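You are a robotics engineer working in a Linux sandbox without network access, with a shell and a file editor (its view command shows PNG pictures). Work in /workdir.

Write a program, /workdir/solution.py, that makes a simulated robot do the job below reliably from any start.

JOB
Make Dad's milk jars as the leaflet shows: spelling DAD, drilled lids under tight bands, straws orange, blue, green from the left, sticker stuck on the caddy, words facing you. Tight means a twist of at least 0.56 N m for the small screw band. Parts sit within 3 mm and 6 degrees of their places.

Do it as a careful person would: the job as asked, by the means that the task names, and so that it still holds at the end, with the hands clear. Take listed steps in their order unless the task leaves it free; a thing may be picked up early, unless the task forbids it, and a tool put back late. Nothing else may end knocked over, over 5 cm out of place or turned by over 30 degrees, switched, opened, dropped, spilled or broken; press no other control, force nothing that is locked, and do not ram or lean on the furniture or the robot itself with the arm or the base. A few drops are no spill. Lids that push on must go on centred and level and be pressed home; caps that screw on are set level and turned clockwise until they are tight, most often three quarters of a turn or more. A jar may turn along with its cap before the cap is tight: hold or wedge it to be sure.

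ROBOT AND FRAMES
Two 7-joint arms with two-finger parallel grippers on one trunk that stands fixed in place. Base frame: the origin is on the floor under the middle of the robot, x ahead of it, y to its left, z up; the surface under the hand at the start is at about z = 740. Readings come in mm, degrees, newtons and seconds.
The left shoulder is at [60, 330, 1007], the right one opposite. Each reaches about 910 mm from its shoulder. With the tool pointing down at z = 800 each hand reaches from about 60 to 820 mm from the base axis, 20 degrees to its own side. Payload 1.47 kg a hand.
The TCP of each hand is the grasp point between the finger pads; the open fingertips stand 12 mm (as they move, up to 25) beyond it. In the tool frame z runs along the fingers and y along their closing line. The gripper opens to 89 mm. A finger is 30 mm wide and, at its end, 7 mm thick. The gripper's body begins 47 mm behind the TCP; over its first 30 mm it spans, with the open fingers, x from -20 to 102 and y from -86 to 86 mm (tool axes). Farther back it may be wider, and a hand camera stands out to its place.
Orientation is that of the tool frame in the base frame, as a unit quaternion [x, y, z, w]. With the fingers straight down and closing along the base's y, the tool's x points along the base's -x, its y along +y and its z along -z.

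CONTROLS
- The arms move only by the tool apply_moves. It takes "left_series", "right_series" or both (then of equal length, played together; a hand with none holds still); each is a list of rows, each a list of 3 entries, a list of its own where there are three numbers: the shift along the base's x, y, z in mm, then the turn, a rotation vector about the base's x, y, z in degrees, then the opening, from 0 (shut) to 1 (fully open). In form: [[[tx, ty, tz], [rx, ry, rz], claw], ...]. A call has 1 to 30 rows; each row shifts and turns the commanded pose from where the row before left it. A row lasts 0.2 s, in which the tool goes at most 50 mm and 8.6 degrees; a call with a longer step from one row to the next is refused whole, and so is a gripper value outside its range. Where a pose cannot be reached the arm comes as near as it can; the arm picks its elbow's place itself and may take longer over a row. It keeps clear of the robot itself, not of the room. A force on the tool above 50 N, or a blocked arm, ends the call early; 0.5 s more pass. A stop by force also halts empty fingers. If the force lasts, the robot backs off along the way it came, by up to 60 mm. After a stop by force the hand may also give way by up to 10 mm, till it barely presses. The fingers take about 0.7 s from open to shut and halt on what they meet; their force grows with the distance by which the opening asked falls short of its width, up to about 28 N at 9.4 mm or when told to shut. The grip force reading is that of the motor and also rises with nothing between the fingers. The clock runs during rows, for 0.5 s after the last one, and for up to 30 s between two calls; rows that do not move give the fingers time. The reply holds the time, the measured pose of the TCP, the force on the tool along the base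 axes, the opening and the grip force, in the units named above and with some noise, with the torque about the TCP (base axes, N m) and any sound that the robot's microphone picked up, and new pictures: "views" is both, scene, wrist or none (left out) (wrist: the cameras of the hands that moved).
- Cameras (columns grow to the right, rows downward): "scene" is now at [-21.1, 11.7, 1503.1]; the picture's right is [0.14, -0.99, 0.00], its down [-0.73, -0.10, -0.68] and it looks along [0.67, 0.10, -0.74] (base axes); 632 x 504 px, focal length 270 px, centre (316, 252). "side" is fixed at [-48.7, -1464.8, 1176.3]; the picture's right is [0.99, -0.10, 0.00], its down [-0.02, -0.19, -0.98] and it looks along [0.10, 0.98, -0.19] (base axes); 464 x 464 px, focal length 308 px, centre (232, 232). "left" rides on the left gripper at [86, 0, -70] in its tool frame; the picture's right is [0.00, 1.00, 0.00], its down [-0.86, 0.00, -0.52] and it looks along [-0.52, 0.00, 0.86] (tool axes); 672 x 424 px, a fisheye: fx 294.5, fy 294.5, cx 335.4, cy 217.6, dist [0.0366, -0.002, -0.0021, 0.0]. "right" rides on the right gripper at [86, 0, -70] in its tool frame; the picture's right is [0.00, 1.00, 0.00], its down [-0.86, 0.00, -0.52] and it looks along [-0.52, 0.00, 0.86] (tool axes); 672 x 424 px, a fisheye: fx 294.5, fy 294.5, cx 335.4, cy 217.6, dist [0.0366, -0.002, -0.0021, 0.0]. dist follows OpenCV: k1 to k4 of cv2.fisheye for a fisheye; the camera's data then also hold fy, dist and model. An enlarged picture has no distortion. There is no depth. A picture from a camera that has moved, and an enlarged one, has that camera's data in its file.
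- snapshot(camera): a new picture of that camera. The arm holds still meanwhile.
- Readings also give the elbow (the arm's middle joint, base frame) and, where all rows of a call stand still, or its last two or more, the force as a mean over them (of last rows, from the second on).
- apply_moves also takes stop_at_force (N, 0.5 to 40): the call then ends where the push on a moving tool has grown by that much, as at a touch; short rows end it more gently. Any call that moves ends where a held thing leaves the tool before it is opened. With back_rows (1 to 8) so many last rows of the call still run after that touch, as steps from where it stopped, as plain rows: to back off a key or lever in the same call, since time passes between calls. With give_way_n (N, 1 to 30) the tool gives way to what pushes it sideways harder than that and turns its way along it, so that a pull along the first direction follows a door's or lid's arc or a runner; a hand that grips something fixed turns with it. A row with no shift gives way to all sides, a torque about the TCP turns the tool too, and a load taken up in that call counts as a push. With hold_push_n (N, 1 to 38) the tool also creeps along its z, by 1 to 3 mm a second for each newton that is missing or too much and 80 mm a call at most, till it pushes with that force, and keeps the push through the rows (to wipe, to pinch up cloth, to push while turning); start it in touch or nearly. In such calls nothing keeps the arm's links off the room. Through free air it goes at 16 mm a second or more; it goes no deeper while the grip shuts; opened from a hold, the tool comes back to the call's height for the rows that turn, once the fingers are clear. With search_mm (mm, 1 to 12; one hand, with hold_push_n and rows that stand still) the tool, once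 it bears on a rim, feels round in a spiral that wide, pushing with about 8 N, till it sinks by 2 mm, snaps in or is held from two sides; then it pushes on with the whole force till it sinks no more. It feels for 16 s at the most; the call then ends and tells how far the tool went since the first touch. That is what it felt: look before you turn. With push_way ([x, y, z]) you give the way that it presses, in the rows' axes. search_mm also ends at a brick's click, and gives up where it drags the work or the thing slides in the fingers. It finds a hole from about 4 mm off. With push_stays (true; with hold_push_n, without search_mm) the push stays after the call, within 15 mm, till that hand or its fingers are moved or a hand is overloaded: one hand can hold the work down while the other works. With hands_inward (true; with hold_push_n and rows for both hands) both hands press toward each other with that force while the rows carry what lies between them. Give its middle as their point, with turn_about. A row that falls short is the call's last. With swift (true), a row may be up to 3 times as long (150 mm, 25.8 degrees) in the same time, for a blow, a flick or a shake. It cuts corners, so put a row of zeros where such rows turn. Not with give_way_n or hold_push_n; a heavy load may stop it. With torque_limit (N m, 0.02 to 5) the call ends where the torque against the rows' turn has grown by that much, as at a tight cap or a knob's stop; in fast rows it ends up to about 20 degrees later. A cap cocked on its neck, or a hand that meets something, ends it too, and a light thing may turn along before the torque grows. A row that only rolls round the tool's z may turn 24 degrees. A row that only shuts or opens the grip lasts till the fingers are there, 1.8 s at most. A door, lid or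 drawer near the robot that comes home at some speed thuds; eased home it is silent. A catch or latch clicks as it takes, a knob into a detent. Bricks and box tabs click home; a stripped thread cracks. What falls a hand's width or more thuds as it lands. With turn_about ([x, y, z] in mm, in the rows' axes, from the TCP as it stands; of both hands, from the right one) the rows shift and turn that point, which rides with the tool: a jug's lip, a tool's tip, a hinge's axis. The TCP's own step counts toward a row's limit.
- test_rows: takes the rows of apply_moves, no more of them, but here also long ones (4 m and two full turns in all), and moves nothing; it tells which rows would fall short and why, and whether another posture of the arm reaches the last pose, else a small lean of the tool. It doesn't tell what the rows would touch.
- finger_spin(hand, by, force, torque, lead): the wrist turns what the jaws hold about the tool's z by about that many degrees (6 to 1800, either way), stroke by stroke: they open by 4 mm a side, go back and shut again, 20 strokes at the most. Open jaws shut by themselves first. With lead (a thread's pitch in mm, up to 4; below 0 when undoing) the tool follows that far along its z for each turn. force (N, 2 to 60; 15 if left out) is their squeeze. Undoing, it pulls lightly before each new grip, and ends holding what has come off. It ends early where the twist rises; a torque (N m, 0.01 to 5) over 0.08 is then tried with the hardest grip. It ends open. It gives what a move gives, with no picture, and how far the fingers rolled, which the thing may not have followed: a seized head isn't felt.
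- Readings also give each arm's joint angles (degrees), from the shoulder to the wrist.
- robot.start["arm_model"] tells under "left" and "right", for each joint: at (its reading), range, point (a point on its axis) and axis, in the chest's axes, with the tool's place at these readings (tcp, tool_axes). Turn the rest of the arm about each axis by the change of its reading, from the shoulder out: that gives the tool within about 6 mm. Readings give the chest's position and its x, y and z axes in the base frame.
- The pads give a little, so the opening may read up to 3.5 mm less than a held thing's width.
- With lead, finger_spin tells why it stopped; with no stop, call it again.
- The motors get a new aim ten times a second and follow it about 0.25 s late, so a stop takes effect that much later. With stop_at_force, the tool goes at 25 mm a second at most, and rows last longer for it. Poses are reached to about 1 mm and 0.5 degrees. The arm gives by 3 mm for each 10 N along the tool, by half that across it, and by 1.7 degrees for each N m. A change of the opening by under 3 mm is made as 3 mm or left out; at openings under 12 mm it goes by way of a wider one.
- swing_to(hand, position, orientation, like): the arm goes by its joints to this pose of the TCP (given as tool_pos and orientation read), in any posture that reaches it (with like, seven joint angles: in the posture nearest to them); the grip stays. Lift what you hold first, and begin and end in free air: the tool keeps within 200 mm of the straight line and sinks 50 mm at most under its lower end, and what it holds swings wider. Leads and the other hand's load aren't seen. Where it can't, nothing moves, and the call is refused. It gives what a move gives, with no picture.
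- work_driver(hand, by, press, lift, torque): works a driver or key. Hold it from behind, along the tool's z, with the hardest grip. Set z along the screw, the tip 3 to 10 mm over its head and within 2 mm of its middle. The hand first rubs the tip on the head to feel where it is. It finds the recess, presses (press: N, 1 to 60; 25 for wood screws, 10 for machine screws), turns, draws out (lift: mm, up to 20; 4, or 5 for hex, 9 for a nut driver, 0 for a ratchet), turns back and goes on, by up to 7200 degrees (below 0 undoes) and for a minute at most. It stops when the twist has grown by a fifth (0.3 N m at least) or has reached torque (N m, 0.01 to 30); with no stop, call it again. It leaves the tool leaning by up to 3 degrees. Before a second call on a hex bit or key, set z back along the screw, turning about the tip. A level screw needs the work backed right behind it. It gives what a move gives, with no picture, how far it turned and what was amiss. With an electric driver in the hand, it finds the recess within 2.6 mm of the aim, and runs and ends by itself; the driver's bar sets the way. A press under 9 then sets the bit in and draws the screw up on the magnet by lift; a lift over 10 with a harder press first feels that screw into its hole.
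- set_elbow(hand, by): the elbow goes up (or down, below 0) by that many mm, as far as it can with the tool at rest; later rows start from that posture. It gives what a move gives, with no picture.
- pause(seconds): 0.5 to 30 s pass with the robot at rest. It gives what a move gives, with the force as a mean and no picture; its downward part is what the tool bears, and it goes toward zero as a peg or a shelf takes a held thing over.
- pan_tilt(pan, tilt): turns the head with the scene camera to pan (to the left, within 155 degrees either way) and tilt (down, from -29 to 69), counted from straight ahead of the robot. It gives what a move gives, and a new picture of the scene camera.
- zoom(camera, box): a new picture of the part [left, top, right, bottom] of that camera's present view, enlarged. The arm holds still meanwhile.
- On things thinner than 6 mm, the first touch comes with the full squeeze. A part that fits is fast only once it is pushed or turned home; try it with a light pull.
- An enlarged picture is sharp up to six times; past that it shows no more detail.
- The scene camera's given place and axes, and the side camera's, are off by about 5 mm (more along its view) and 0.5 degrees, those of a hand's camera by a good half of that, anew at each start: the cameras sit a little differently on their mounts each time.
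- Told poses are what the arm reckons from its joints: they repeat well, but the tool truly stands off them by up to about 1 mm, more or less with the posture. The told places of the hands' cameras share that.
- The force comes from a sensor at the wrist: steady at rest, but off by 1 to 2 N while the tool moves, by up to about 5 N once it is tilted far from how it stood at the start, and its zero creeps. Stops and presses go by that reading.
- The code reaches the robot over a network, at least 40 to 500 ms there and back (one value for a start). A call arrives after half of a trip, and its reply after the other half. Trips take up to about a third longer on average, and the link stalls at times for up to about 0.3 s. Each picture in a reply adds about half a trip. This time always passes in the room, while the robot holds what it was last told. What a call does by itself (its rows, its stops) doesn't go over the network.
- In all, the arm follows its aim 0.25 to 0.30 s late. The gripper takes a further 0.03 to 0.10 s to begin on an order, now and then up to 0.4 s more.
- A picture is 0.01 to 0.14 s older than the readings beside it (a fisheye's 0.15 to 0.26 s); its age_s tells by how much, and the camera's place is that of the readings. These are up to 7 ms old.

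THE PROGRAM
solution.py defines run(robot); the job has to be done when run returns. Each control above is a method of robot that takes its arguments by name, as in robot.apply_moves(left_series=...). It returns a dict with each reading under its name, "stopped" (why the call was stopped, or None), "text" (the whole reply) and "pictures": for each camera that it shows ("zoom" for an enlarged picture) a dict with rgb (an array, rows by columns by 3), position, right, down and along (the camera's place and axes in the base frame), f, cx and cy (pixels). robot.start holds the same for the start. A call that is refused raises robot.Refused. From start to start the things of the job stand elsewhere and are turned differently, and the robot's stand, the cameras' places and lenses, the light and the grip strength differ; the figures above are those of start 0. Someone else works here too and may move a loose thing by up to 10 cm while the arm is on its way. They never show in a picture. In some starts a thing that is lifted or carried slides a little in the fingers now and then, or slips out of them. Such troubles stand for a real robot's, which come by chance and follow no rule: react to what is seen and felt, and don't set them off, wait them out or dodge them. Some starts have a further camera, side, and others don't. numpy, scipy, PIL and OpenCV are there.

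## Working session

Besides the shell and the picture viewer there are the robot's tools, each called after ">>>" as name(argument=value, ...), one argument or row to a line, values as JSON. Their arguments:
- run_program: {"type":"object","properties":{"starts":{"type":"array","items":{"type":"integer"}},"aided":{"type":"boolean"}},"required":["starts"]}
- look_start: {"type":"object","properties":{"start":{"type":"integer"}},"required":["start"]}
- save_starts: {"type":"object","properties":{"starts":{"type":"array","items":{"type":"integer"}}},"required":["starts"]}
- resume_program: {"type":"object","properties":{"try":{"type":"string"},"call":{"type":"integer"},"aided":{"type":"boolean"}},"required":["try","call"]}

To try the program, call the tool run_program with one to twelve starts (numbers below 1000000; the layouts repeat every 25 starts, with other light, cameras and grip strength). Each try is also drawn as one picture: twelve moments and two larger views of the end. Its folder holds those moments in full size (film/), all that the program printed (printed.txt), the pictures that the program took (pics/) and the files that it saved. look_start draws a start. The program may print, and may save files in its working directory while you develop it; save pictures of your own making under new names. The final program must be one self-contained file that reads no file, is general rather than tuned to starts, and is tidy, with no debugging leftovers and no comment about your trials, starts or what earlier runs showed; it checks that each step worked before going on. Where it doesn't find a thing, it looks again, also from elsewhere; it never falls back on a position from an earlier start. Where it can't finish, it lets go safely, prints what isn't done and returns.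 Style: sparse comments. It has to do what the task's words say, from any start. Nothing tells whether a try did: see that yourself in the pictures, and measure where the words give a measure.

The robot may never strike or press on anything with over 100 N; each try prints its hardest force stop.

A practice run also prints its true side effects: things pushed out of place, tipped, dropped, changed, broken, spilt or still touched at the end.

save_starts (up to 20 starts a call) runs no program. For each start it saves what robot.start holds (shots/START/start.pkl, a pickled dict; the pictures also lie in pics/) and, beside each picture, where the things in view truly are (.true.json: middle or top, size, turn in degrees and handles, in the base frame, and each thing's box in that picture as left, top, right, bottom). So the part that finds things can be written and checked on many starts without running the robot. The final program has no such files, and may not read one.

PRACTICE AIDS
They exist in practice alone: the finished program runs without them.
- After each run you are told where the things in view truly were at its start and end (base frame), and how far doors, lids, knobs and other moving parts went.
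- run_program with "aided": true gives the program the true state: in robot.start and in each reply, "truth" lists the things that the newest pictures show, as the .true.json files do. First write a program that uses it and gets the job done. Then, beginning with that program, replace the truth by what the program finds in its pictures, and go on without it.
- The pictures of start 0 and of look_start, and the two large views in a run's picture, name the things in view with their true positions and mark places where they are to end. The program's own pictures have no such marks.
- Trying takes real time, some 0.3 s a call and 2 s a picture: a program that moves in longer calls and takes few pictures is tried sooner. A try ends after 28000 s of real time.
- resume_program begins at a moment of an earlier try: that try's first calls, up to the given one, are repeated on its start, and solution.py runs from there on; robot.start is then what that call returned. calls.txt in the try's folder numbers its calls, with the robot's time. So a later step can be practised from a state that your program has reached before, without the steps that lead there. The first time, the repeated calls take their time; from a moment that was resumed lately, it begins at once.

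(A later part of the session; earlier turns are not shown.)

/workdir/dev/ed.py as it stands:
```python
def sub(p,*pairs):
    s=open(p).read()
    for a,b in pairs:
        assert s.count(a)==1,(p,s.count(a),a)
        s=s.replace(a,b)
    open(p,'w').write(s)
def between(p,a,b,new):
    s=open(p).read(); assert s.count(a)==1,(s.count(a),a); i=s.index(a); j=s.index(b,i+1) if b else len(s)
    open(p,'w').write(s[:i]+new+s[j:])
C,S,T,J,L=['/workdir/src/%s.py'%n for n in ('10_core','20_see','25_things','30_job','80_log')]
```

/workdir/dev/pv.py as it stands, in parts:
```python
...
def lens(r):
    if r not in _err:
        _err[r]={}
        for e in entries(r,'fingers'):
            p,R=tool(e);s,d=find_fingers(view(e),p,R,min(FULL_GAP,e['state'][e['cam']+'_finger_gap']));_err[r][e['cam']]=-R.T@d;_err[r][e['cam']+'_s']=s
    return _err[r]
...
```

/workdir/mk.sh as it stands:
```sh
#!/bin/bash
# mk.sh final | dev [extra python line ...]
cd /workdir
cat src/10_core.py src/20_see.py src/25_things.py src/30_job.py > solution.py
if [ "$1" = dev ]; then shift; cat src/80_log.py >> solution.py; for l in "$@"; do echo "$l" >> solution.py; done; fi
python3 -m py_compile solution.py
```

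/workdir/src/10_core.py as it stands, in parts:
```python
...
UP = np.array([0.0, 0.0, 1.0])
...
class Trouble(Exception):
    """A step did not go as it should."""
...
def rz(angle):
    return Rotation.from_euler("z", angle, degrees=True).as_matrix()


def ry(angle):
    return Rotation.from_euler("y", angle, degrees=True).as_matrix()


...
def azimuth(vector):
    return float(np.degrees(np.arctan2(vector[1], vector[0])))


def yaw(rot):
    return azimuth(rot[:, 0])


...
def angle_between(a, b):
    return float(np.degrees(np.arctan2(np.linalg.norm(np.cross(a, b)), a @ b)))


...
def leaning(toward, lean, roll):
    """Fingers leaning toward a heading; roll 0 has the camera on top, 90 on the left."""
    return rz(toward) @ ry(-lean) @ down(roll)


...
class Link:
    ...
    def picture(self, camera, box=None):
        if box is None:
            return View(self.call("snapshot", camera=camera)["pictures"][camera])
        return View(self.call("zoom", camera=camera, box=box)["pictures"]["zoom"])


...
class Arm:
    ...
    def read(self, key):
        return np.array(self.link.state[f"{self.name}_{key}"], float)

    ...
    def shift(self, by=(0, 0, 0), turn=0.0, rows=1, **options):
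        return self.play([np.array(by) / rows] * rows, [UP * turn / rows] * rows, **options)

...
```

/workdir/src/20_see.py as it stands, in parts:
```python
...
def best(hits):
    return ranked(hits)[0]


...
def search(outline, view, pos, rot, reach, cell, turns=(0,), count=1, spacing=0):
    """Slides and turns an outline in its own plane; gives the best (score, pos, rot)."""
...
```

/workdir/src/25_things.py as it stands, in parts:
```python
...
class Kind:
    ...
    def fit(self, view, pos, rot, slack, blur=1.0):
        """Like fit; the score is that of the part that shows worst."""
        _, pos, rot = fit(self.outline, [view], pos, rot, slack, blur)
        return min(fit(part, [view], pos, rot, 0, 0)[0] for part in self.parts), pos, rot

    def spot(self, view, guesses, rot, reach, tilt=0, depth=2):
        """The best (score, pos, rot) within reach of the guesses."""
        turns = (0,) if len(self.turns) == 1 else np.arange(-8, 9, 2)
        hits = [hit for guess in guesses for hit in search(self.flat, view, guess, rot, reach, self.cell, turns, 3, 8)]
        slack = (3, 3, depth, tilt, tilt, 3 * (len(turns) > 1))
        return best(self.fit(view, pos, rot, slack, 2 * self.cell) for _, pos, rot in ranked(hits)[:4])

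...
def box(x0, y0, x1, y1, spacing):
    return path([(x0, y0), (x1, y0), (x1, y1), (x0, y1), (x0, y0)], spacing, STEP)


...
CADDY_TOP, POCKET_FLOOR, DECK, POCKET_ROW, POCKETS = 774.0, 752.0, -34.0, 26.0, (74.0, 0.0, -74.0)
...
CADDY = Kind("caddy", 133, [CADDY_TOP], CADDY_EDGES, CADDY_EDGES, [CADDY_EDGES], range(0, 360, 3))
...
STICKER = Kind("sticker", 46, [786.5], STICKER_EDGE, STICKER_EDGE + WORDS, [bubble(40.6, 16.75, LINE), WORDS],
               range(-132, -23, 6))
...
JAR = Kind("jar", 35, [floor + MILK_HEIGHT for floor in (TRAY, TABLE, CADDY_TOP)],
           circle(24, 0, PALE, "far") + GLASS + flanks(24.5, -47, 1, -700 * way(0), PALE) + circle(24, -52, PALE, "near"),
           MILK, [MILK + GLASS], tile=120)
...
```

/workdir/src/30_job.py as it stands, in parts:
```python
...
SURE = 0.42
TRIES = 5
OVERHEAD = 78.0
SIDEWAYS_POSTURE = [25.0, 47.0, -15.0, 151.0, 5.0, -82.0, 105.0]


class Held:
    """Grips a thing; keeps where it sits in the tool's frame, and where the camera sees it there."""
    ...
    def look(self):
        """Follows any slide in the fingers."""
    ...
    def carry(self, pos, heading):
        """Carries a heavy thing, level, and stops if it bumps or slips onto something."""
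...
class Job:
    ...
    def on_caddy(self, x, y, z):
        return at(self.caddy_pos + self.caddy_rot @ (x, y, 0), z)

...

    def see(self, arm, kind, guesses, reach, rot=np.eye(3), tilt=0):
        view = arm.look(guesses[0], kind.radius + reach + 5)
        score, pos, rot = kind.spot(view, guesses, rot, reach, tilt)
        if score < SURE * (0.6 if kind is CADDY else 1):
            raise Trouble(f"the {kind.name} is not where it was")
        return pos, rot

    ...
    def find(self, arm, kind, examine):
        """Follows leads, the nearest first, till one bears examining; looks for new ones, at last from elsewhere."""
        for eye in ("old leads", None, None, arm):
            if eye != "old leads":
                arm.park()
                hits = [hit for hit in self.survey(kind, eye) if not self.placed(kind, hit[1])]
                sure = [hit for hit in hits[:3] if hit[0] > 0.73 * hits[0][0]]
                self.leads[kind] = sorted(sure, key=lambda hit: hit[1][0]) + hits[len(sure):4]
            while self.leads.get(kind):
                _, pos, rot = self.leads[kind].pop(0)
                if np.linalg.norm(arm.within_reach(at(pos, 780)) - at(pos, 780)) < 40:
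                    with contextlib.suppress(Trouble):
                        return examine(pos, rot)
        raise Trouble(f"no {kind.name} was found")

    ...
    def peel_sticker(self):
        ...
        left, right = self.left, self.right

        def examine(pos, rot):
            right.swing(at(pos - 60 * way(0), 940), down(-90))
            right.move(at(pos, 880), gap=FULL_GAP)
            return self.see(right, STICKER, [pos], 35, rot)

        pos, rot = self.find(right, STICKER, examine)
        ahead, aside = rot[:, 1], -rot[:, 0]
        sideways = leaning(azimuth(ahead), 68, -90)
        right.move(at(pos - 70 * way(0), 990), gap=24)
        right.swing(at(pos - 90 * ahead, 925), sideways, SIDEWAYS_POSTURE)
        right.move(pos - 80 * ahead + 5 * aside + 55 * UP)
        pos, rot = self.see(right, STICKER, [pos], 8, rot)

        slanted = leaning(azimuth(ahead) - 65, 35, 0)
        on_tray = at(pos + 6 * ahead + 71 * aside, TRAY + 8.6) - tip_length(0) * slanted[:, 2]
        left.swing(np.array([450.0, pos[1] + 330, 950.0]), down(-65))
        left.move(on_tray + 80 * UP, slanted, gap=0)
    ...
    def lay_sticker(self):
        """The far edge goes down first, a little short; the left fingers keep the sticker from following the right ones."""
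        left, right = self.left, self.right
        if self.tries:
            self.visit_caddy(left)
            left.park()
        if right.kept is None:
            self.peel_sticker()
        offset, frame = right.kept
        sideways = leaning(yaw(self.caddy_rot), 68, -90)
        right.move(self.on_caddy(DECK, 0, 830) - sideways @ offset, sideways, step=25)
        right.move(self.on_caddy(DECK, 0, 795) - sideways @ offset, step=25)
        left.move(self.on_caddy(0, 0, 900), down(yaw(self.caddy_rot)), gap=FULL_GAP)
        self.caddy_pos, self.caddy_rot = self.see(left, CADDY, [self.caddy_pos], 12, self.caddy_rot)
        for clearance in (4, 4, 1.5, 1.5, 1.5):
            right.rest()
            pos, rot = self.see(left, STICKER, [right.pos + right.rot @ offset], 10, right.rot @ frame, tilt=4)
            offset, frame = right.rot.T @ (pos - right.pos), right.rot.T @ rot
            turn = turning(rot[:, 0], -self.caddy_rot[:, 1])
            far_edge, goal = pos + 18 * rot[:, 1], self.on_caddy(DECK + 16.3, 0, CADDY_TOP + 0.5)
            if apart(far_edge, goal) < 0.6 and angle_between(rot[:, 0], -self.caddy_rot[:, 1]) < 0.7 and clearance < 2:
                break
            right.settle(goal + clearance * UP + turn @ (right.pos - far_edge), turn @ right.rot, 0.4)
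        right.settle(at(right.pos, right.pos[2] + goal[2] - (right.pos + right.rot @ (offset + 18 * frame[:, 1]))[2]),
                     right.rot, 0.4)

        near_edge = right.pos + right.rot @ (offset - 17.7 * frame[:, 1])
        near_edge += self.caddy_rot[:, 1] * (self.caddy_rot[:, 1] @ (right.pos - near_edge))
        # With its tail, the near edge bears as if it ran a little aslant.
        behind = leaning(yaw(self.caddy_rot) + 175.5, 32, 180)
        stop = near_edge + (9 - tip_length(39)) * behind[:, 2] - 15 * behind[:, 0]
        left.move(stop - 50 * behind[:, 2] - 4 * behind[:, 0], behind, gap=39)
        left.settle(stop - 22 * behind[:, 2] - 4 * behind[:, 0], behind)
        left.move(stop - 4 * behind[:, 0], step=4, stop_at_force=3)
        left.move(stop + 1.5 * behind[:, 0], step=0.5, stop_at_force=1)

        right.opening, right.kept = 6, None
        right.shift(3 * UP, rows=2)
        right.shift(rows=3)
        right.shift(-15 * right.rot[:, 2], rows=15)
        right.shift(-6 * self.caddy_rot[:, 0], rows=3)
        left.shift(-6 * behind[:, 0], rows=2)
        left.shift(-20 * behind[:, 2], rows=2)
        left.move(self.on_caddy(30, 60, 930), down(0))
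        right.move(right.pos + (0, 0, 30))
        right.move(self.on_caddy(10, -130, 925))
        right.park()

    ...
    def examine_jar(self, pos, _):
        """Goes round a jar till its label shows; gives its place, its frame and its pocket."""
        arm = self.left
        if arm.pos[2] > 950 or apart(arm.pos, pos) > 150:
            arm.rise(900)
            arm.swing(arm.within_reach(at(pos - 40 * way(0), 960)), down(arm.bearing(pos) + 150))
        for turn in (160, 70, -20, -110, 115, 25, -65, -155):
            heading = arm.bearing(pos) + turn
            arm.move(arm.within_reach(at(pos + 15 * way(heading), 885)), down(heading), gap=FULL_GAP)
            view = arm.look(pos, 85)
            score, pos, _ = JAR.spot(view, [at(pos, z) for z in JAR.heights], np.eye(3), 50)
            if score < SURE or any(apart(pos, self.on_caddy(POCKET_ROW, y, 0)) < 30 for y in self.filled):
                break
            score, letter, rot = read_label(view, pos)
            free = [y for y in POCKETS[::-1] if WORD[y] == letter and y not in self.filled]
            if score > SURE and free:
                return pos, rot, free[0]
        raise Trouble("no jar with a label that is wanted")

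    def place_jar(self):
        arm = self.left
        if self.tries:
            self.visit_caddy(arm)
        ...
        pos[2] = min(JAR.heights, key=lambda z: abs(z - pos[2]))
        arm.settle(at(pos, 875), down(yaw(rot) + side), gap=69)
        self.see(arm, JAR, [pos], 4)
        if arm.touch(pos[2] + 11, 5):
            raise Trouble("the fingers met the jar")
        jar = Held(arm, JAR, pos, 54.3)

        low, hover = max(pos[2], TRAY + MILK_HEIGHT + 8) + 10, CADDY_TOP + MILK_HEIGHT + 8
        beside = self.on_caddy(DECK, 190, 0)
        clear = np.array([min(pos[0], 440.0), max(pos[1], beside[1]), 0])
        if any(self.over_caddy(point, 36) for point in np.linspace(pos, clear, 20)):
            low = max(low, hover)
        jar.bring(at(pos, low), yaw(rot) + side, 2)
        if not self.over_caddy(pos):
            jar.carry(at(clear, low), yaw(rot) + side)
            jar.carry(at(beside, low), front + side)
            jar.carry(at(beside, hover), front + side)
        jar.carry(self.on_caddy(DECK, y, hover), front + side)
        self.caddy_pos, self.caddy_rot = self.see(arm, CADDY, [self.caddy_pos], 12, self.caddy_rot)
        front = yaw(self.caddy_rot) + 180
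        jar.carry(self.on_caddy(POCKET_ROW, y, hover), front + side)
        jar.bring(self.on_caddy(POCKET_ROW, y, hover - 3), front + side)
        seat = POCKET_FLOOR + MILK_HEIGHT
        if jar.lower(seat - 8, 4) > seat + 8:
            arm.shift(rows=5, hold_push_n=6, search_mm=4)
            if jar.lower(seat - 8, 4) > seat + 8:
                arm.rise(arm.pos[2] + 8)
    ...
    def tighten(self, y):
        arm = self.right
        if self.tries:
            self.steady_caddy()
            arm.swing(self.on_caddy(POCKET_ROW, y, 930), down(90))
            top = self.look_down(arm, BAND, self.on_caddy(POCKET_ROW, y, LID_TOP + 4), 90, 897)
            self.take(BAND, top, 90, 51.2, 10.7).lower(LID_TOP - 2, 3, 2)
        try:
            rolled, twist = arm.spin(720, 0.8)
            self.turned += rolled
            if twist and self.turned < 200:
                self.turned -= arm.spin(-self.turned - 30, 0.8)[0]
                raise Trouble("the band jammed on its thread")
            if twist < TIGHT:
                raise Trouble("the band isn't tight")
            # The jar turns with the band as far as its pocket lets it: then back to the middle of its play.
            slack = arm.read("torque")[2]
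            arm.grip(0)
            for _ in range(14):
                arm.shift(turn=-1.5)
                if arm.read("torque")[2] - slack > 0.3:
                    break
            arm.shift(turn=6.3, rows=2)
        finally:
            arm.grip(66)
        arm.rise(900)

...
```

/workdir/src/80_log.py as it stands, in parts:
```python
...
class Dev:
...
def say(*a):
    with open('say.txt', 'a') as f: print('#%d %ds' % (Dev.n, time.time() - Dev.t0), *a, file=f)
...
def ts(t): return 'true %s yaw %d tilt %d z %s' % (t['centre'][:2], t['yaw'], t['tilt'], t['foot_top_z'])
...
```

```bash
cd /workdir && cp -r src src_old2 && python3 - <<'E'
exec(open('/workdir/dev/ed.py').read())
sub(J,
('''OVERHEAD = 78.0
''','''OVERHEAD = 78.0
LANE = DECK - 12
# With its tail, the sticker's near edge bears as if it ran this much aslant.
ASLANT = -4.5
'''),
('''    def see(self, arm, kind, guesses, reach, rot=np.eye(3), tilt=0):
        view = arm.look(guesses[0], kind.radius + reach + 5)
        score, pos, rot = kind.spot(view, guesses, rot, reach, tilt)
        if score < SURE * (0.6 if kind is CADDY else 1):
''','''    def see(self, arm, kind, guesses, reach, rot=np.eye(3), tilt=0):
        view = arm.look(guesses[0], kind.radius + reach + 5)
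        score, pos, rot = kind.spot(view, guesses, rot, reach, tilt)
        if score < SURE * (0.7 if kind in (CADDY, STICKER) else 1):
'''),
('''                self.leads[kind] = sorted(sure, key=lambda hit: hit[1][0]) + hits[len(sure):4]
''','''                sure.sort(key=lambda hit: hit[1][0])
                first = self.tries % max(1, len(sure))
                self.leads[kind] = sure[first:] + sure[:first] + hits[len(sure):4]
'''),
('''        ahead, aside = rot[:, 1], -rot[:, 0]
        sideways = leaning(azimuth(ahead), 68, -90)
        pinch =''','''        ahead, aside = rot[:, 1], -rot[:, 0]
        sideways = leaning(azimuth(ahead) + ASLANT, 68, -90)
        pinch ='''),
('''        sideways = leaning(yaw(self.caddy_rot), 68, -90)
''','''        sideways = leaning(yaw(self.caddy_rot) + ASLANT, 68, -90)
'''),
('''        # With its tail, the near edge bears as if it ran a little aslant.
        behind = leaning(yaw(self.caddy_rot) + 175.5, 32, 180)
''','''        behind = leaning(yaw(self.caddy_rot) + 180 + ASLANT, 32, 180)
'''),
('''stop_at_force=1)

        right.opening, right.kept = 6, None
        right.shift(3 * UP, rows=2)
''','''stop_at_force=1)
        left.shift(-1.2 * behind[:, 0], rows=3)

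        right.opening, right.kept = 6, None
        right.shift(2 * UP, rows=2)
'''),
('DECK + 16.3','DECK + 17'),
('''            if score > SURE and free:
                return pos, rot, free[0]
        raise Trouble("no jar with a label that is wanted")
''','''            if score > SURE and free:
                others = [np.abs(rot.T @ (lead[1] - pos))[:2] for lead in self.leads[JAR]]
                if not self.tries and any(np.all(other < (100, 55)) for other in others):
                    raise Trouble("another jar stands in the fingers' way")
                return pos, rot, free[0]
        raise Trouble("no jar with a label that is wanted")
'''),
('beside = self.on_caddy(DECK, 190, 0)','beside = self.on_caddy(LANE, 190, 0)'),
('''        jar.carry(self.on_caddy(DECK, y, hover), front + side)
        self.caddy_pos''','''        jar.carry(self.on_caddy(LANE, y, hover), front + side)
        self.caddy_pos'''),
('''                jar.carry(self.on_caddy(DECK, y, hover), front + side)''','''                jar.carry(self.on_caddy(LANE, y, hover), front + side)'''),
('turn=6.3','turn=7.2'),
)
E
cat > dev/x4.py <<'E'
_shift = Arm.shift
def _st(tag):
    L, R = Dev.job.left, Dev.job.right; c = np.array([394., -5, 780])
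    v = L.link.picture('left', L.lens.box(L.rot.T @ (c - L.pos), 60)); t = T('sticker', c); hits = []
    for tilt in (22, 3):
        rot = ry(tilt) @ rz(-90); pos = np.array([411., -5, 774.5]) - 18 * rot[:, 1]
        _, p, r = search(STICKER.flat, v, pos, rot, 8, 0.6, np.arange(-8, 9, 2))[0]
        hits.append(STICKER.fit(v, p, r, (3, 3, 1, 5, 1, 3), 1.5))
    s, p, r = best(hits)
    e = p + 18 * r[:, 1]; k = (v.origin[2] - 774.5) / (v.origin[2] - e[2]); e = v.origin + k * (e - v.origin)
    say('ST', tag, '%.2f %.1f %.1f yaw %.1f tilt %.1f' % (s, e[0], e[1], yaw(r) + 90, angle_between(r[:, 2], UP)), ts(t[0]) if t else None)
def _shift2(self, by=(0, 0, 0), turn=0.0, rows=1, **o):
    r = _shift(self, by, turn, rows, **o)
    if sys._getframe(1).f_code.co_name in ('lay_sticker', 'release_sticker') and rows in (3, 15): _st('%s%d' % (self.name[0], rows))
    return r
Arm.shift = _shift2
E
grep -h "see caddy" runs/040*/say.txt | awk '{for(i=1;i<=NF;i++) if($i=="caddy"){print $(i+1)}}' | sort | head -3; ./mk.sh dev "$(cat dev/x4.py)" "TRIES=3" "UNTIL='lid 1'"
```

```text
0.57
0.57
0.57
```

>>> run_program(
  starts=[50,51,54,55,58,59,62,64,65,67,68,72],
  aided=true,
)

```text
start 50: the program ran to its end; ended at 528 s after 293 calls; force stops 0; side effects: none; picture: runs/045_start50/film.png
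truly, at the start (base frame, mm): oak jar caddy middle [604.0, 34.0, 757.0], turned -88.0 degrees; small mason jar middle [590.0, 322.0, 793.0], turned -89.0 degrees; small drilled lid middle [659.0, -177.0, 759.0], turned -90.0 degrees; striped straw middle [756.0, 306.0, 825.0], turned -89.0 degrees; small mason jar middle [607.0, 229.0, 793.0], turned -89.0 degrees; small drilled lid middle [658.0, -269.0, 759.0], turned -90.0 degrees; striped straw middle [753.0, 426.0, 825.0], turned -89.0 degrees; small mason jar middle [551.0, 434.0, 793.0], turned 120.0 degrees; small drilled lid middle [658.0, -361.0, 759.0], turned -90.0 degrees; striped straw middle [754.0, 366.0, 825.0], turned -89.0 degrees; speech bubble sticker middle [568.0, -252.0, 786.0], turned -90.0 degrees; small screw band middle [746.0, -177.0, 753.0], turned -90.0 degrees; small screw band middle [745.0, -361.0, 753.0], turned -90.0 degrees; small screw band middle [745.0, -269.0, 753.0], turned -90.0 degrees; jar tray middle [650.0, 323.0, 760.0], turned -89.0 degrees
truly, at the end (base frame, mm): oak jar caddy middle [426.0, 4.0, 757.0], turned -89.0 degrees; small mason jar middle [450.0, 79.0, 799.0], turned -89.0 degrees; small drilled lid middle [659.0, -177.0, 759.0], turned -90.0 degrees; striped straw middle [756.0, 306.0, 825.0], turned -89.0 degrees; small mason jar middle [451.0, 6.0, 799.0], turned -89.0 degrees; small drilled lid middle [658.0, -269.0, 759.0], turned -90.0 degrees; striped straw middle [753.0, 426.0, 825.0], turned -89.0 degrees; small mason jar middle [453.0, -68.0, 799.0], turned -88.0 degrees; small drilled lid middle [658.0, -361.0, 759.0], turned -90.0 degrees; striped straw middle [754.0, 366.0, 825.0], turned -89.0 degrees; speech bubble sticker middle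 [391.0, 4.0, 774.0], turned -89.0 degrees; small screw band middle [746.0, -177.0, 753.0], turned -90.0 degrees; small screw band middle [745.0, -361.0, 753.0], turned -90.0 degrees; small screw band middle [745.0, -269.0, 753.0], turned -90.0 degrees

start 51: the program ran to its end; ended at 484 s after 285 calls; force stops 0; side effects: none; picture: runs/045_start51/film.png
truly, at the start (base frame, mm): oak jar caddy middle [609.0, -6.0, 757.0], turned 13.0 degrees; small mason jar middle [584.0, 297.0, 793.0], turned -91.0 degrees; small drilled lid middle [660.0, -185.0, 759.0], turned -90.0 degrees; striped straw middle [749.0, 274.0, 825.0], turned -91.0 degrees; small mason jar middle [598.0, 203.0, 793.0], turned -91.0 degrees; small drilled lid middle [660.0, -277.0, 759.0], turned -90.0 degrees; striped straw middle [751.0, 394.0, 825.0], turned -91.0 degrees; small mason jar middle [550.0, 382.0, 793.0], turned 22.0 degrees; small drilled lid middle [660.0, -369.0, 759.0], turned -90.0 degrees; striped straw middle [750.0, 334.0, 825.0], turned -91.0 degrees; speech bubble sticker middle [570.0, -261.0, 786.0], turned -90.0 degrees; small screw band middle [747.0, -185.0, 753.0], turned -90.0 degrees; small screw band middle [747.0, -369.0, 753.0], turned -90.0 degrees; small screw band middle [747.0, -277.0, 753.0], turned -90.0 degrees; jar tray middle [645.0, 296.0, 760.0], turned -91.0 degrees
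truly, at the end (base frame, mm): oak jar caddy middle [428.0, -5.0, 757.0], turned -90.0 degrees; small mason jar middle [454.0, -78.0, 799.0], turned -90.0 degrees; small drilled lid middle [660.0, -185.0, 759.0], turned -90.0 degrees; striped straw middle [749.0, 274.0, 825.0], turned -91.0 degrees; small mason jar middle [453.0, -6.0, 799.0], turned -90.0 degrees; small drilled lid middle [660.0, -277.0, 759.0], turned -90.0 degrees; striped straw middle [751.0, 394.0, 825.0], turned -91.0 degrees; small mason jar middle [454.0, 69.0, 799.0], turned -89.0 degrees; small drilled lid middle [660.0, -369.0, 759.0], turned -90.0 degrees; striped straw middle [750.0, 334.0, 825.0], turned -91.0 degrees; speech bubble sticker middle [392.0, -5.0, 774.0], turned -90.0 degrees; small screw band middle [747.0, -185.0, 753.0], turned -90.0 degrees; small screw band middle [747.0, -369.0, 753.0], turned -90.0 degrees; small screw band middle [747.0, -277.0, 753.0], turned -90.0 degrees

start 54: the program ran to its end; ended at 523 s after 263 calls; force stops 0; side effects: none; picture: runs/045_start54/film.png
truly, at the start (base frame, mm): oak jar caddy middle [674.0, 55.0, 757.0], turned -11.0 degrees; small mason jar middle [597.0, 317.0, 793.0], turned -90.0 degrees; small drilled lid middle [660.0, -185.0, 759.0], turned -90.0 degrees; striped straw middle [762.0, 298.0, 825.0], turned -90.0 degrees; small mason jar middle [612.0, 224.0, 793.0], turned -90.0 degrees; small drilled lid middle [660.0, -277.0, 759.0], turned -90.0 degrees; striped straw middle [761.0, 418.0, 825.0], turned -90.0 degrees; small mason jar middle [563.0, 406.0, 793.0], turned -134.0 degrees; small drilled lid middle [660.0, -369.0, 759.0], turned -90.0 degrees; striped straw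 middle [762.0, 358.0, 825.0], turned -90.0 degrees; speech bubble sticker middle [570.0, -261.0, 786.0], turned -90.0 degrees; small screw band middle [747.0, -185.0, 753.0], turned -90.0 degrees; small screw band middle [747.0, -369.0, 753.0], turned -90.0 degrees; small screw band middle [747.0, -277.0, 753.0], turned -90.0 degrees; jar tray middle [657.0, 317.0, 760.0], turned -90.0 degrees; lid tray middle [655.0, -280.0, 763.0], turned -90.0 degrees
truly, at the end (base frame, mm): oak jar caddy middle [427.0, -4.0, 757.0], turned -90.0 degrees; small mason jar middle [452.0, -77.0, 799.0], turned -90.0 degrees; small drilled lid middle [660.0, -185.0, 759.0], turned -90.0 degrees; striped straw middle [762.0, 298.0, 825.0], turned -90.0 degrees; small mason jar middle [453.0, -4.0, 799.0], turned -90.0 degrees; small drilled lid middle [660.0, -277.0, 759.0], turned -90.0 degrees; striped straw middle [761.0, 418.0, 825.0], turned -90.0 degrees; small mason jar middle [453.0, 69.0, 799.0], turned -90.0 degrees; small drilled lid middle [660.0, -369.0, 759.0], turned -90.0 degrees; striped straw middle [762.0, 358.0, 825.0], turned -90.0 degrees; speech bubble sticker middle [391.0, -5.0, 774.0], turned -90.0 degrees; small screw band middle [747.0, -185.0, 753.0], turned -90.0 degrees; small screw band middle [747.0, -369.0, 753.0], turned -90.0 degrees; small screw band middle [747.0, -277.0, 753.0], turned -90.0 degrees

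start 55: the program ran to its end; ended at 690 s after 373 calls; force stops 0; side effects: spilled 94 ml or g; something was spilt; picture: runs/045_start55/film.png
truly, at the start (base frame, mm): oak jar caddy middle [620.0, -2.0, 757.0], turned 14.0 degrees; small mason jar middle [588.0, 287.0, 793.0], turned -92.0 degrees; small drilled lid middle [651.0, -193.0, 759.0], turned -94.0 degrees; striped straw middle [753.0, 263.0, 825.0], turned -92.0 degrees; small mason jar middle [601.0, 194.0, 793.0], turned -92.0 degrees; small drilled lid middle [644.0, -285.0, 759.0], turned -94.0 degrees; striped straw middle [756.0, 383.0, 825.0], turned -92.0 degrees; small mason jar middle [587.0, 395.0, 793.0], turned 86.0 degrees; small drilled lid middle [637.0, -377.0, 759.0], turned -94.0 degrees; striped straw middle [754.0, 323.0, 825.0], turned -92.0 degrees; speech bubble sticker middle [555.0, -262.0, 786.0], turned -94.0 degrees; small screw band middle [737.0, -200.0, 753.0], turned -94.0 degrees; small screw band middle [724.0, -383.0, 753.0], turned -94.0 degrees; small screw band middle [730.0, -292.0, 753.0], turned -94.0 degrees; jar tray middle [648.0, 286.0, 760.0], turned -92.0 degrees; lid tray middle [638.0, -288.0, 763.0], turned -94.0 degrees
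truly, at the end (base frame, mm): oak jar caddy middle [428.0, -7.0, 757.0], turned -90.0 degrees; small mason jar middle [455.0, -80.0, 799.0], turned -90.0 degrees; small drilled lid middle [651.0, -193.0, 759.0], turned -94.0 degrees; striped straw middle [753.0, 263.0, 825.0], turned -92.0 degrees; small mason jar middle [454.0, -6.0, 799.0], turned -90.0 degrees; small drilled lid middle [644.0, -285.0, 759.0], turned -94.0 degrees; striped straw middle [756.0, 383.0, 825.0], turned -92.0 degrees; small mason jar middle [381.0, -184.0, 767.0], turned -36.0 degrees; small drilled lid middle [637.0, -377.0, 759.0], turned -94.0 degrees; striped straw middle [754.0, 323.0, 825.0], turned -92.0 degrees; speech bubble sticker middle [391.0, -7.0, 774.0], turned -91.0 degrees; small screw band middle [737.0, -200.0, 753.0], turned -94.0 degrees; small screw band middle [724.0, -383.0, 753.0], turned -94.0 degrees; small screw band middle [730.0, -292.0, 753.0], turned -94.0 degrees
jar 1: the jar didn't go into its pocket
jar 3: no jar was found
jar 3: no jar was found
jar 3: no jar was found

start 58: the program ran to its end; ended at 485 s after 288 calls; force stops 0; side effects: none; picture: runs/045_start58/film.png
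truly, at the start (base frame, mm): oak jar caddy middle [614.0, 29.0, 757.0], turned 169.0 degrees; small mason jar middle [584.0, 311.0, 793.0], turned -86.0 degrees; small drilled lid middle [659.0, -189.0, 759.0], turned -92.0 degrees; striped straw middle [750.0, 302.0, 825.0], turned -86.0 degrees; small mason jar middle [605.0, 219.0, 793.0], turned -86.0 degrees; small drilled lid middle [656.0, -281.0, 759.0], turned -92.0 degrees; striped straw middle [743.0, 421.0, 825.0], turned -86.0 degrees; small mason jar middle [588.0, 404.0, 793.0], turned -86.0 degrees; small drilled lid middle [654.0, -373.0, 759.0], turned -92.0 degrees; striped straw middle [746.0, 362.0, 825.0], turned -86.0 degrees; speech bubble sticker middle [566.0, -262.0, 786.0], turned -92.0 degrees; small screw band middle [746.0, -191.0, 753.0], turned -92.0 degrees; small screw band middle [741.0, -375.0, 753.0], turned -92.0 degrees; small screw band middle [743.0, -283.0, 753.0], turned -92.0 degrees; lid tray middle [651.0, -284.0, 763.0], turned -92.0 degrees; jar tray middle [644.0, 315.0, 760.0], turned -86.0 degrees
truly, at the end (base frame, mm): oak jar caddy middle [428.0, -6.0, 757.0], turned -90.0 degrees; small mason jar middle [455.0, -81.0, 799.0], turned -91.0 degrees; small drilled lid middle [659.0, -189.0, 759.0], turned -92.0 degrees; striped straw middle [750.0, 302.0, 825.0], turned -86.0 degrees; small mason jar middle [454.0, -6.0, 799.0], turned -90.0 degrees; small drilled lid middle [656.0, -281.0, 759.0], turned -92.0 degrees; striped straw middle [743.0, 421.0, 825.0], turned -86.0 degrees; small mason jar middle [455.0, 67.0, 799.0], turned -90.0 degrees; small drilled lid middle [654.0, -373.0, 759.0], turned -92.0 degrees; striped straw middle [746.0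, 362.0, 825.0], turned -86.0 degrees; speech bubble sticker middle [391.0, -5.0, 774.0], turned -92.0 degrees; small screw band middle [746.0, -191.0, 753.0], turned -92.0 degrees; small screw band middle [741.0, -375.0, 753.0], turned -92.0 degrees; small screw band middle [743.0, -283.0, 753.0], turned -92.0 degrees
turning the caddy to the front: the fingers missed the caddy's deck

start 59: the program ran to its end; ended at 490 s after 283 calls; force stops 0; side effects: none; picture: runs/045_start59/film.png
truly, at the start (base frame, mm): oak jar caddy middle [603.0, 11.0, 757.0], turned -6.0 degrees; small mason jar middle [591.0, 330.0, 793.0], turned -92.0 degrees; small drilled lid middle [653.0, -193.0, 759.0], turned -90.0 degrees; striped straw middle [755.0, 304.0, 825.0], turned -92.0 degrees; small mason jar middle [603.0, 236.0, 793.0], turned -92.0 degrees; small drilled lid middle [654.0, -285.0, 759.0], turned -90.0 degrees; striped straw middle [759.0, 424.0, 825.0], turned -92.0 degrees; small mason jar middle [592.0, 445.0, 793.0], turned 9.0 degrees; small drilled lid middle [654.0, -377.0, 759.0], turned -90.0 degrees; striped straw middle [757.0, 364.0, 825.0], turned -92.0 degrees; speech bubble sticker middle [564.0, -269.0, 786.0], turned -90.0 degrees; small screw band middle [740.0, -193.0, 753.0], turned -90.0 degrees; small screw band middle [741.0, -377.0, 753.0], turned -90.0 degrees; small screw band middle [741.0, -285.0, 753.0], turned -90.0 degrees; jar tray middle [651.0, 328.0, 760.0], turned -92.0 degrees
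truly, at the end (base frame, mm): oak jar caddy middle [429.0, -4.0, 757.0], turned -90.0 degrees; small mason jar middle [453.0, -78.0, 799.0], turned -90.0 degrees; small drilled lid middle [653.0, -193.0, 759.0], turned -90.0 degrees; striped straw middle [755.0, 304.0, 825.0], turned -92.0 degrees; small mason jar middle [456.0, -3.0, 799.0], turned -90.0 degrees; small drilled lid middle [654.0, -285.0, 759.0], turned -90.0 degrees; striped straw middle [759.0, 424.0, 825.0], turned -92.0 degrees; small mason jar middle [456.0, 71.0, 799.0], turned -90.0 degrees; small drilled lid middle [654.0, -377.0, 759.0], turned -90.0 degrees; striped straw middle [757.0, 364.0, 825.0], turned -92.0 degrees; speech bubble sticker middle [395.0, -4.0, 774.0], turned -90.0 degrees; small screw band middle [740.0, -193.0, 753.0], turned -90.0 degrees; small screw band middle [741.0, -377.0, 753.0], turned -90.0 degrees; small screw band middle [741.0, -285.0, 753.0], turned -90.0 degrees

start 62: the program ran to its end; ended at 494 s after 332 calls; force stops 0; side effects: none; picture: runs/045_start62/film.png
truly, at the start (base frame, mm): oak jar caddy middle [633.0, -71.0, 757.0], turned -138.0 degrees; small mason jar middle [595.0, 220.0, 793.0], turned -90.0 degrees; small drilled lid middle [653.0, -290.0, 759.0], turned -89.0 degrees; striped straw middle [760.0, 200.0, 825.0], turned -90.0 degrees; small mason jar middle [610.0, 127.0, 793.0], turned -90.0 degrees; small drilled lid middle [655.0, -382.0, 759.0], turned -89.0 degrees; striped straw middle [760.0, 320.0, 825.0], turned -90.0 degrees; small mason jar middle [569.0, 292.0, 793.0], turned 3.0 degrees; small drilled lid middle [657.0, -474.0, 759.0], turned -89.0 degrees; striped straw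 middle [760.0, 260.0, 825.0], turned -90.0 degrees; speech bubble sticker middle [565.0, -368.0, 786.0], turned -89.0 degrees; small screw band middle [740.0, -288.0, 753.0], turned -89.0 degrees; small screw band middle [744.0, -472.0, 753.0], turned -89.0 degrees; small screw band middle [742.0, -380.0, 753.0], turned -89.0 degrees; lid tray middle [650.0, -385.0, 763.0], turned -89.0 degrees
truly, at the end (base frame, mm): oak jar caddy middle [428.0, -5.0, 757.0], turned -90.0 degrees; small mason jar middle [454.0, -78.0, 799.0], turned -90.0 degrees; small drilled lid middle [650.0, -287.0, 759.0], turned -89.0 degrees; striped straw middle [760.0, 200.0, 825.0], turned -90.0 degrees; small mason jar middle [453.0, -4.0, 799.0], turned -89.0 degrees; small drilled lid middle [653.0, -379.0, 759.0], turned -89.0 degrees; striped straw middle [760.0, 320.0, 825.0], turned -90.0 degrees; small mason jar middle [452.0, 70.0, 799.0], turned -90.0 degrees; small drilled lid middle [655.0, -471.0, 759.0], turned -89.0 degrees; striped straw middle [760.0, 260.0, 825.0], turned -90.0 degrees; speech bubble sticker middle [391.0, -5.0, 774.0], turned -91.0 degrees; small screw band middle [737.0, -285.0, 753.0], turned -89.0 degrees; small screw band middle [742.0, -469.0, 753.0], turned -89.0 degrees; small screw band middle [740.0, -377.0, 753.0], turned -89.0 degrees; lid tray middle [648.0, -382.0, 763.0], turned -89.0 degrees
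jar 3: the jar is not in the hand

start 64: the program ran to its end; ended at 434 s after 270 calls; force stops 0; side effects: none; picture: runs/045_start64/film.png
truly, at the start (base frame, mm): oak jar caddy middle [606.0, 5.0, 757.0], turned -93.0 degrees; small mason jar middle [583.0, 322.0, 793.0], turned -95.0 degrees; small drilled lid middle [660.0, -185.0, 759.0], turned -90.0 degrees; striped straw middle [746.0, 288.0, 825.0], turned -95.0 degrees; small mason jar middle [590.0, 228.0, 793.0], turned -95.0 degrees; small drilled lid middle [660.0, -277.0, 759.0], turned -90.0 degrees; striped straw middle [755.0, 408.0, 825.0], turned -95.0 degrees; small mason jar middle [550.0, 432.0, 793.0], turned -40.0 degrees; small drilled lid middle [660.0, -369.0, 759.0], turned -90.0 degrees; striped straw middle [750.0, 348.0, 825.0], turned -95.0 degrees; speech bubble sticker middle [570.0, -261.0, 786.0], turned -90.0 degrees; small screw band middle [747.0, -185.0, 753.0], turned -90.0 degrees; small screw band middle [747.0, -369.0, 753.0], turned -90.0 degrees; small screw band middle [747.0, -277.0, 753.0], turned -90.0 degrees; lid tray middle [655.0, -280.0, 763.0], turned -90.0 degrees; jar tray middle [642.0, 317.0, 760.0], turned -95.0 degrees
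truly, at the end (base frame, mm): oak jar caddy middle [428.0, -4.0, 757.0], turned -90.0 degrees; small mason jar middle [454.0, 70.0, 799.0], turned -90.0 degrees; small drilled lid middle [660.0, -185.0, 759.0], turned -90.0 degrees; striped straw middle [746.0, 288.0, 825.0], turned -95.0 degrees; small mason jar middle [453.0, -3.0, 799.0], turned -90.0 degrees; small drilled lid middle [660.0, -277.0, 759.0], turned -90.0 degrees; striped straw middle [755.0, 408.0, 825.0], turned -95.0 degrees; small mason jar middle [455.0, -77.0, 799.0], turned -91.0 degrees; small drilled lid middle [660.0, -369.0, 759.0], turned -90.0 degrees; striped straw middle [750.0, 348.0, 825.0], turned -95.0 degrees; speech bubble sticker middle [391.0, -5.0, 774.0], turned -90.0 degrees; small screw band middle [747.0, -185.0, 753.0], turned -90.0 degrees; small screw band middle [747.0, -369.0, 753.0], turned -90.0 degrees; small screw band middle [747.0, -277.0, 753.0], turned -90.0 degrees

start 65: the program ran to its end; ended at 433 s after 270 calls; force stops 0; side effects: none; picture: runs/045_start65/film.png
truly, at the start (base frame, mm): oak jar caddy middle [600.0, 5.0, 757.0], turned 6.0 degrees; small mason jar middle [589.0, 313.0, 793.0], turned -89.0 degrees; small drilled lid middle [649.0, -187.0, 759.0], turned -92.0 degrees; striped straw middle [754.0, 296.0, 825.0], turned -89.0 degrees; small mason jar middle [606.0, 220.0, 793.0], turned -89.0 degrees; small drilled lid middle [646.0, -279.0, 759.0], turned -92.0 degrees; striped straw middle [752.0, 416.0, 825.0], turned -89.0 degrees; small mason jar middle [555.0, 396.0, 793.0], turned 145.0 degrees; small drilled lid middle [643.0, -371.0, 759.0], turned -92.0 degrees; striped straw middle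 [753.0, 356.0, 825.0], turned -89.0 degrees; speech bubble sticker middle [556.0, -260.0, 786.0], turned -92.0 degrees; small screw band middle [735.0, -190.0, 753.0], turned -92.0 degrees; small screw band middle [730.0, -374.0, 753.0], turned -92.0 degrees; small screw band middle [733.0, -282.0, 753.0], turned -92.0 degrees; jar tray middle [649.0, 314.0, 760.0], turned -89.0 degrees
truly, at the end (base frame, mm): oak jar caddy middle [428.0, -6.0, 757.0], turned -90.0 degrees; small mason jar middle [454.0, 68.0, 799.0], turned -91.0 degrees; small drilled lid middle [649.0, -187.0, 759.0], turned -92.0 degrees; striped straw middle [755.0, 296.0, 825.0], turned -89.0 degrees; small mason jar middle [453.0, -6.0, 799.0], turned -90.0 degrees; small drilled lid middle [646.0, -279.0, 759.0], turned -92.0 degrees; striped straw middle [752.0, 416.0, 825.0], turned -89.0 degrees; small mason jar middle [454.0, -80.0, 799.0], turned -90.0 degrees; small drilled lid middle [643.0, -371.0, 759.0], turned -92.0 degrees; striped straw middle [753.0, 356.0, 825.0], turned -89.0 degrees; speech bubble sticker middle [392.0, -5.0, 774.0], turned -91.0 degrees; small screw band middle [735.0, -190.0, 753.0], turned -92.0 degrees; small screw band middle [730.0, -374.0, 753.0], turned -92.0 degrees; small screw band middle [733.0, -282.0, 753.0], turned -92.0 degrees

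start 67: the program ran to its end; ended at 554 s after 312 calls; force stops 0; side effects: none; picture: runs/045_start67/film.png
truly, at the start (base frame, mm): oak jar caddy middle [617.0, 48.0, 757.0], turned 178.0 degrees; small mason jar middle [583.0, 317.0, 793.0], turned -84.0 degrees; small drilled lid middle [660.0, -185.0, 759.0], turned -90.0 degrees; striped straw middle [749.0, 315.0, 825.0], turned -84.0 degrees; small mason jar middle [608.0, 227.0, 793.0], turned -84.0 degrees; small drilled lid middle [660.0, -277.0, 759.0], turned -90.0 degrees; striped straw middle [736.0, 435.0, 825.0], turned -84.0 degrees; small mason jar middle [545.0, 418.0, 793.0], turned 103.0 degrees; small drilled lid middle [660.0, -369.0, 759.0], turned -90.0 degrees; striped straw middle [743.0, 375.0, 825.0], turned -84.0 degrees; speech bubble sticker middle [570.0, -261.0, 786.0], turned -90.0 degrees; small screw band middle [747.0, -185.0, 753.0], turned -90.0 degrees; small screw band middle [747.0, -369.0, 753.0], turned -90.0 degrees; small screw band middle [747.0, -277.0, 753.0], turned -90.0 degrees; jar tray middle [642.0, 324.0, 760.0], turned -84.0 degrees
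truly, at the end (base frame, mm): oak jar caddy middle [428.0, -6.0, 757.0], turned -90.0 degrees; small mason jar middle [455.0, 67.0, 799.0], turned -90.0 degrees; small drilled lid middle [660.0, -185.0, 759.0], turned -90.0 degrees; striped straw middle [749.0, 315.0, 825.0], turned -84.0 degrees; small mason jar middle [455.0, -6.0, 799.0], turned -90.0 degrees; small drilled lid middle [660.0, -277.0, 759.0], turned -90.0 degrees; striped straw middle [736.0, 435.0, 825.0], turned -84.0 degrees; small mason jar middle [454.0, -80.0, 799.0], turned -90.0 degrees; small drilled lid middle [660.0, -369.0, 759.0], turned -90.0 degrees; striped straw middle [743.0, 375.0, 825.0], turned -84.0 degrees; speech bubble sticker middle [393.0, -6.0, 774.0], turned -92.0 degrees; small screw band middle [747.0, -185.0, 753.0], turned -90.0 degrees; small screw band middle [747.0, -369.0, 753.0], turned -90.0 degrees; small screw band middle [747.0, -277.0, 753.0], turned -90.0 degrees

start 68: the program ran to its end; ended at 425 s after 264 calls; force stops 0; side effects: none; picture: runs/045_start68/film.png
truly, at the start (base frame, mm): oak jar caddy middle [545.0, 2.0, 757.0], turned 88.0 degrees; small mason jar middle [588.0, 309.0, 793.0], turned -89.0 degrees; small drilled lid middle [660.0, -185.0, 759.0], turned -90.0 degrees; striped straw middle [753.0, 291.0, 825.0], turned -89.0 degrees; small mason jar middle [604.0, 216.0, 793.0], turned -89.0 degrees; small drilled lid middle [660.0, -277.0, 759.0], turned -90.0 degrees; striped straw middle [752.0, 411.0, 825.0], turned -89.0 degrees; small mason jar middle [597.0, 402.0, 793.0], turned -89.0 degrees; small drilled lid middle [660.0, -369.0, 759.0], turned -90.0 degrees; striped straw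 middle [753.0, 351.0, 825.0], turned -89.0 degrees; speech bubble sticker middle [570.0, -261.0, 786.0], turned -90.0 degrees; small screw band middle [747.0, -185.0, 753.0], turned -90.0 degrees; small screw band middle [747.0, -369.0, 753.0], turned -90.0 degrees; small screw band middle [747.0, -277.0, 753.0], turned -90.0 degrees; jar tray middle [648.0, 310.0, 760.0], turned -89.0 degrees; lid tray middle [655.0, -280.0, 763.0], turned -90.0 degrees
truly, at the end (base frame, mm): oak jar caddy middle [428.0, -5.0, 757.0], turned -90.0 degrees; small mason jar middle [454.0, -78.0, 799.0], turned -89.0 degrees; small drilled lid middle [660.0, -185.0, 759.0], turned -90.0 degrees; striped straw middle [753.0, 291.0, 825.0], turned -89.0 degrees; small mason jar middle [455.0, -4.0, 799.0], turned -89.0 degrees; small drilled lid middle [660.0, -277.0, 759.0], turned -90.0 degrees; striped straw middle [752.0, 411.0, 825.0], turned -89.0 degrees; small mason jar middle [454.0, 69.0, 799.0], turned -90.0 degrees; small drilled lid middle [660.0, -369.0, 759.0], turned -90.0 degrees; striped straw middle [752.0, 351.0, 825.0], turned -89.0 degrees; speech bubble sticker middle [392.0, -5.0, 774.0], turned -90.0 degrees; small screw band middle [747.0, -185.0, 753.0], turned -90.0 degrees; small screw band middle [747.0, -369.0, 753.0], turned -90.0 degrees; small screw band middle [747.0, -277.0, 753.0], turned -90.0 degrees

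start 72: the program ran to its end; ended at 432 s after 274 calls; force stops 0; side effects: none; picture: runs/045_start72/film.png
truly, at the start (base frame, mm): oak jar caddy middle [658.0, 38.0, 757.0], turned 162.0 degrees; small mason jar middle [595.0, 320.0, 793.0], turned -90.0 degrees; small drilled lid middle [660.0, -185.0, 759.0], turned -90.0 degrees; striped straw middle [760.0, 300.0, 825.0], turned -90.0 degrees; small mason jar middle [610.0, 227.0, 793.0], turned -90.0 degrees; small drilled lid middle [660.0, -277.0, 759.0], turned -90.0 degrees; striped straw middle [760.0, 420.0, 825.0], turned -90.0 degrees; small mason jar middle [586.0, 432.0, 793.0], turned -124.0 degrees; small drilled lid middle [660.0, -369.0, 759.0], turned -90.0 degrees; striped straw middle [760.0, 360.0, 825.0], turned -90.0 degrees; speech bubble sticker middle [570.0, -260.0, 786.0], turned -90.0 degrees; small screw band middle [747.0, -185.0, 753.0], turned -90.0 degrees; small screw band middle [747.0, -369.0, 753.0], turned -90.0 degrees; small screw band middle [747.0, -277.0, 753.0], turned -90.0 degrees; lid tray middle [655.0, -280.0, 763.0], turned -90.0 degrees
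truly, at the end (base frame, mm): oak jar caddy middle [428.0, -4.0, 757.0], turned -90.0 degrees; small mason jar middle [453.0, 70.0, 799.0], turned -90.0 degrees; small drilled lid middle [660.0, -185.0, 759.0], turned -90.0 degrees; striped straw middle [760.0, 300.0, 825.0], turned -90.0 degrees; small mason jar middle [453.0, -4.0, 799.0], turned -90.0 degrees; small drilled lid middle [660.0, -277.0, 759.0], turned -90.0 degrees; striped straw middle [760.0, 420.0, 825.0], turned -90.0 degrees; small mason jar middle [452.0, -78.0, 799.0], turned -91.0 degrees; small drilled lid middle [660.0, -369.0, 759.0], turned -90.0 degrees; striped straw middle [760.0, 360.0, 825.0], turned -90.0 degrees; speech bubble sticker middle [391.0, -5.0, 774.0], turned -91.0 degrees; small screw band middle [747.0, -185.0, 753.0], turned -90.0 degrees; small screw band middle [747.0, -369.0, 753.0], turned -90.0 degrees; small screw band middle [747.0, -277.0, 753.0], turned -90.0 degrees
```

```bash
cd /workdir && cat > dev/stk.py <<'E'
import re,sys,glob,numpy as np
for r in sorted(glob.glob('/workdir/runs/%s_*'%sys.argv[1])):
    L=open(r+'/say.txt').read().split('\n')
    o=[]
    for l in L:
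        m=re.search(r'ST (\S+) (\S+) (\S+) (\S+) yaw (\S+) tilt (\S+)',l)
        if m: o.append('%s %.1f/%s/%.0f'%(m[1],float(m[3])-410,m[5],float(m[6])))
    g=lambda k:[re.search(r'\[\s*(\S+)\s+(\S+).*?\] yaw (\S+) .*true \[(.*?), (.*?)\] yaw (\S+)',l).groups() for l in L if 'press_sticker.see '+k in l]
    if g('sticker'):
        c,s=np.array(g('caddy')[-1],float),np.array(g('sticker')[-1],float)
        a=np.radians(c[2]);d=s[:2]-c[:2]+34*np.array([np.cos(a),np.sin(a)])
        o.append('=> %.1f %.1f %.1f | true %d %d %d'%(*d,s[2]+90-c[2],s[3]-c[3]+34,s[4]-c[4],s[5]-c[5]))
    print(r[-3:],'  '.join(o))
E
python3 dev/stk.py 045; grep -h TROUBLE runs/045*/say.txt | cut -c1-150
```

```text
t50 l3 -5.5/0.1/22  r3 -4.7/-1.1/23  r15 -3.9/-0.4/3  r3 -3.9/-0.4/3  => -1.2 0.2 -0.4 | true -2 0 0
t51 l3 -5.5/0.1/22  r3 -3.6/-0.8/24  r15 -3.1/-0.3/6  r3 -3.0/-0.3/6  => -0.7 0.3 -0.4 | true -2 0 0
t54 l3 5.0/0.5/22  r3 4.9/0.4/21  r15 6.5/-0.7/0  r3 6.5/-0.6/0  => -1.0 -0.7 -0.7 | true -1 -1 0
t55 l3 -4.7/-0.2/22  r3 -4.1/-1.7/22  r15 -4.9/-1.8/7  r3 -4.9/-1.8/6  => -1.9 0.5 -1.3 | true -3 1 -2
t58 l3 9.0/0.3/22  r3 9.4/0.6/21  r15 8.8/-2.2/4  r3 8.8/-2.2/3  => -2.3 1.5 -2.4 | true -3 1 -2
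t59 l3 1.4/-0.4/22  r3 3.2/-0.4/24  r15 5.1/0.3/6  r3 5.0/0.3/6  => 0.2 0.3 0.7 | true 0 0 0
t62 l3 1.7/0.5/22  r3 2.4/0.3/23  r15 1.8/-0.1/0  r3 1.8/0.2/0  => -1.6 0.1 -1.0 | true -3 0 -1
t64 l3 -4.1/0.2/22  r3 -2.7/-0.7/23  r15 -3.3/-0.2/8  r3 -3.4/-0.2/6  => -1.9 -0.1 -0.5 | true -3 -1 0
t65 l3 -1.8/-0.0/22  r3 -0.4/-0.1/22  r15 -1.2/-1.0/1  r3 -1.2/-1.0/1  => -1.2 0.8 -0.7 | true -3 1 -1
t67 l3 0.7/-0.7/22  r3 0.9/-1.1/21  r15 2.0/-1.9/4  r3 2.0/-1.9/4  => -0.7 -0.1 -1.2 | true -1 0 -2
t68 l3 5.5/0.3/22  r3 6.2/-0.9/22  r15 5.5/-0.5/2  r3 5.6/-0.5/2  => -1.5 0.3 -0.6 | true -2 0 0
t72 l3 -1.8/-0.2/22  r3 -1.5/-1.7/24  r15 -1.5/-1.0/0  r3 -1.4/-1.0/0  => -1.7 -0.3 -0.5 | true -3 -1 -1
#147 399s TROUBLE place_jar.examine_jar another jar stands in the fingers' way
#135 427s TROUBLE place_jar.examine_jar another jar stands in the fingers' way
#190 642s TROUBLE place_jar the jar didn't go into its pocket
#306 1089s TROUBLE place_jar.examine_jar no jar with a label that is wanted
#319 1117s TROUBLE place_jar no jar was found
#344 1168s TROUBLE place_jar no jar was found
#369 1221s TROUBLE place_jar no jar was found
#30 49s TROUBLE place_caddy the fingers missed the caddy's deck
#151 388s TROUBLE place_jar.examine_jar another jar stands in the fingers' way
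#263 699s TROUBLE place_jar.__init__.feel the jar is not in the hand
```

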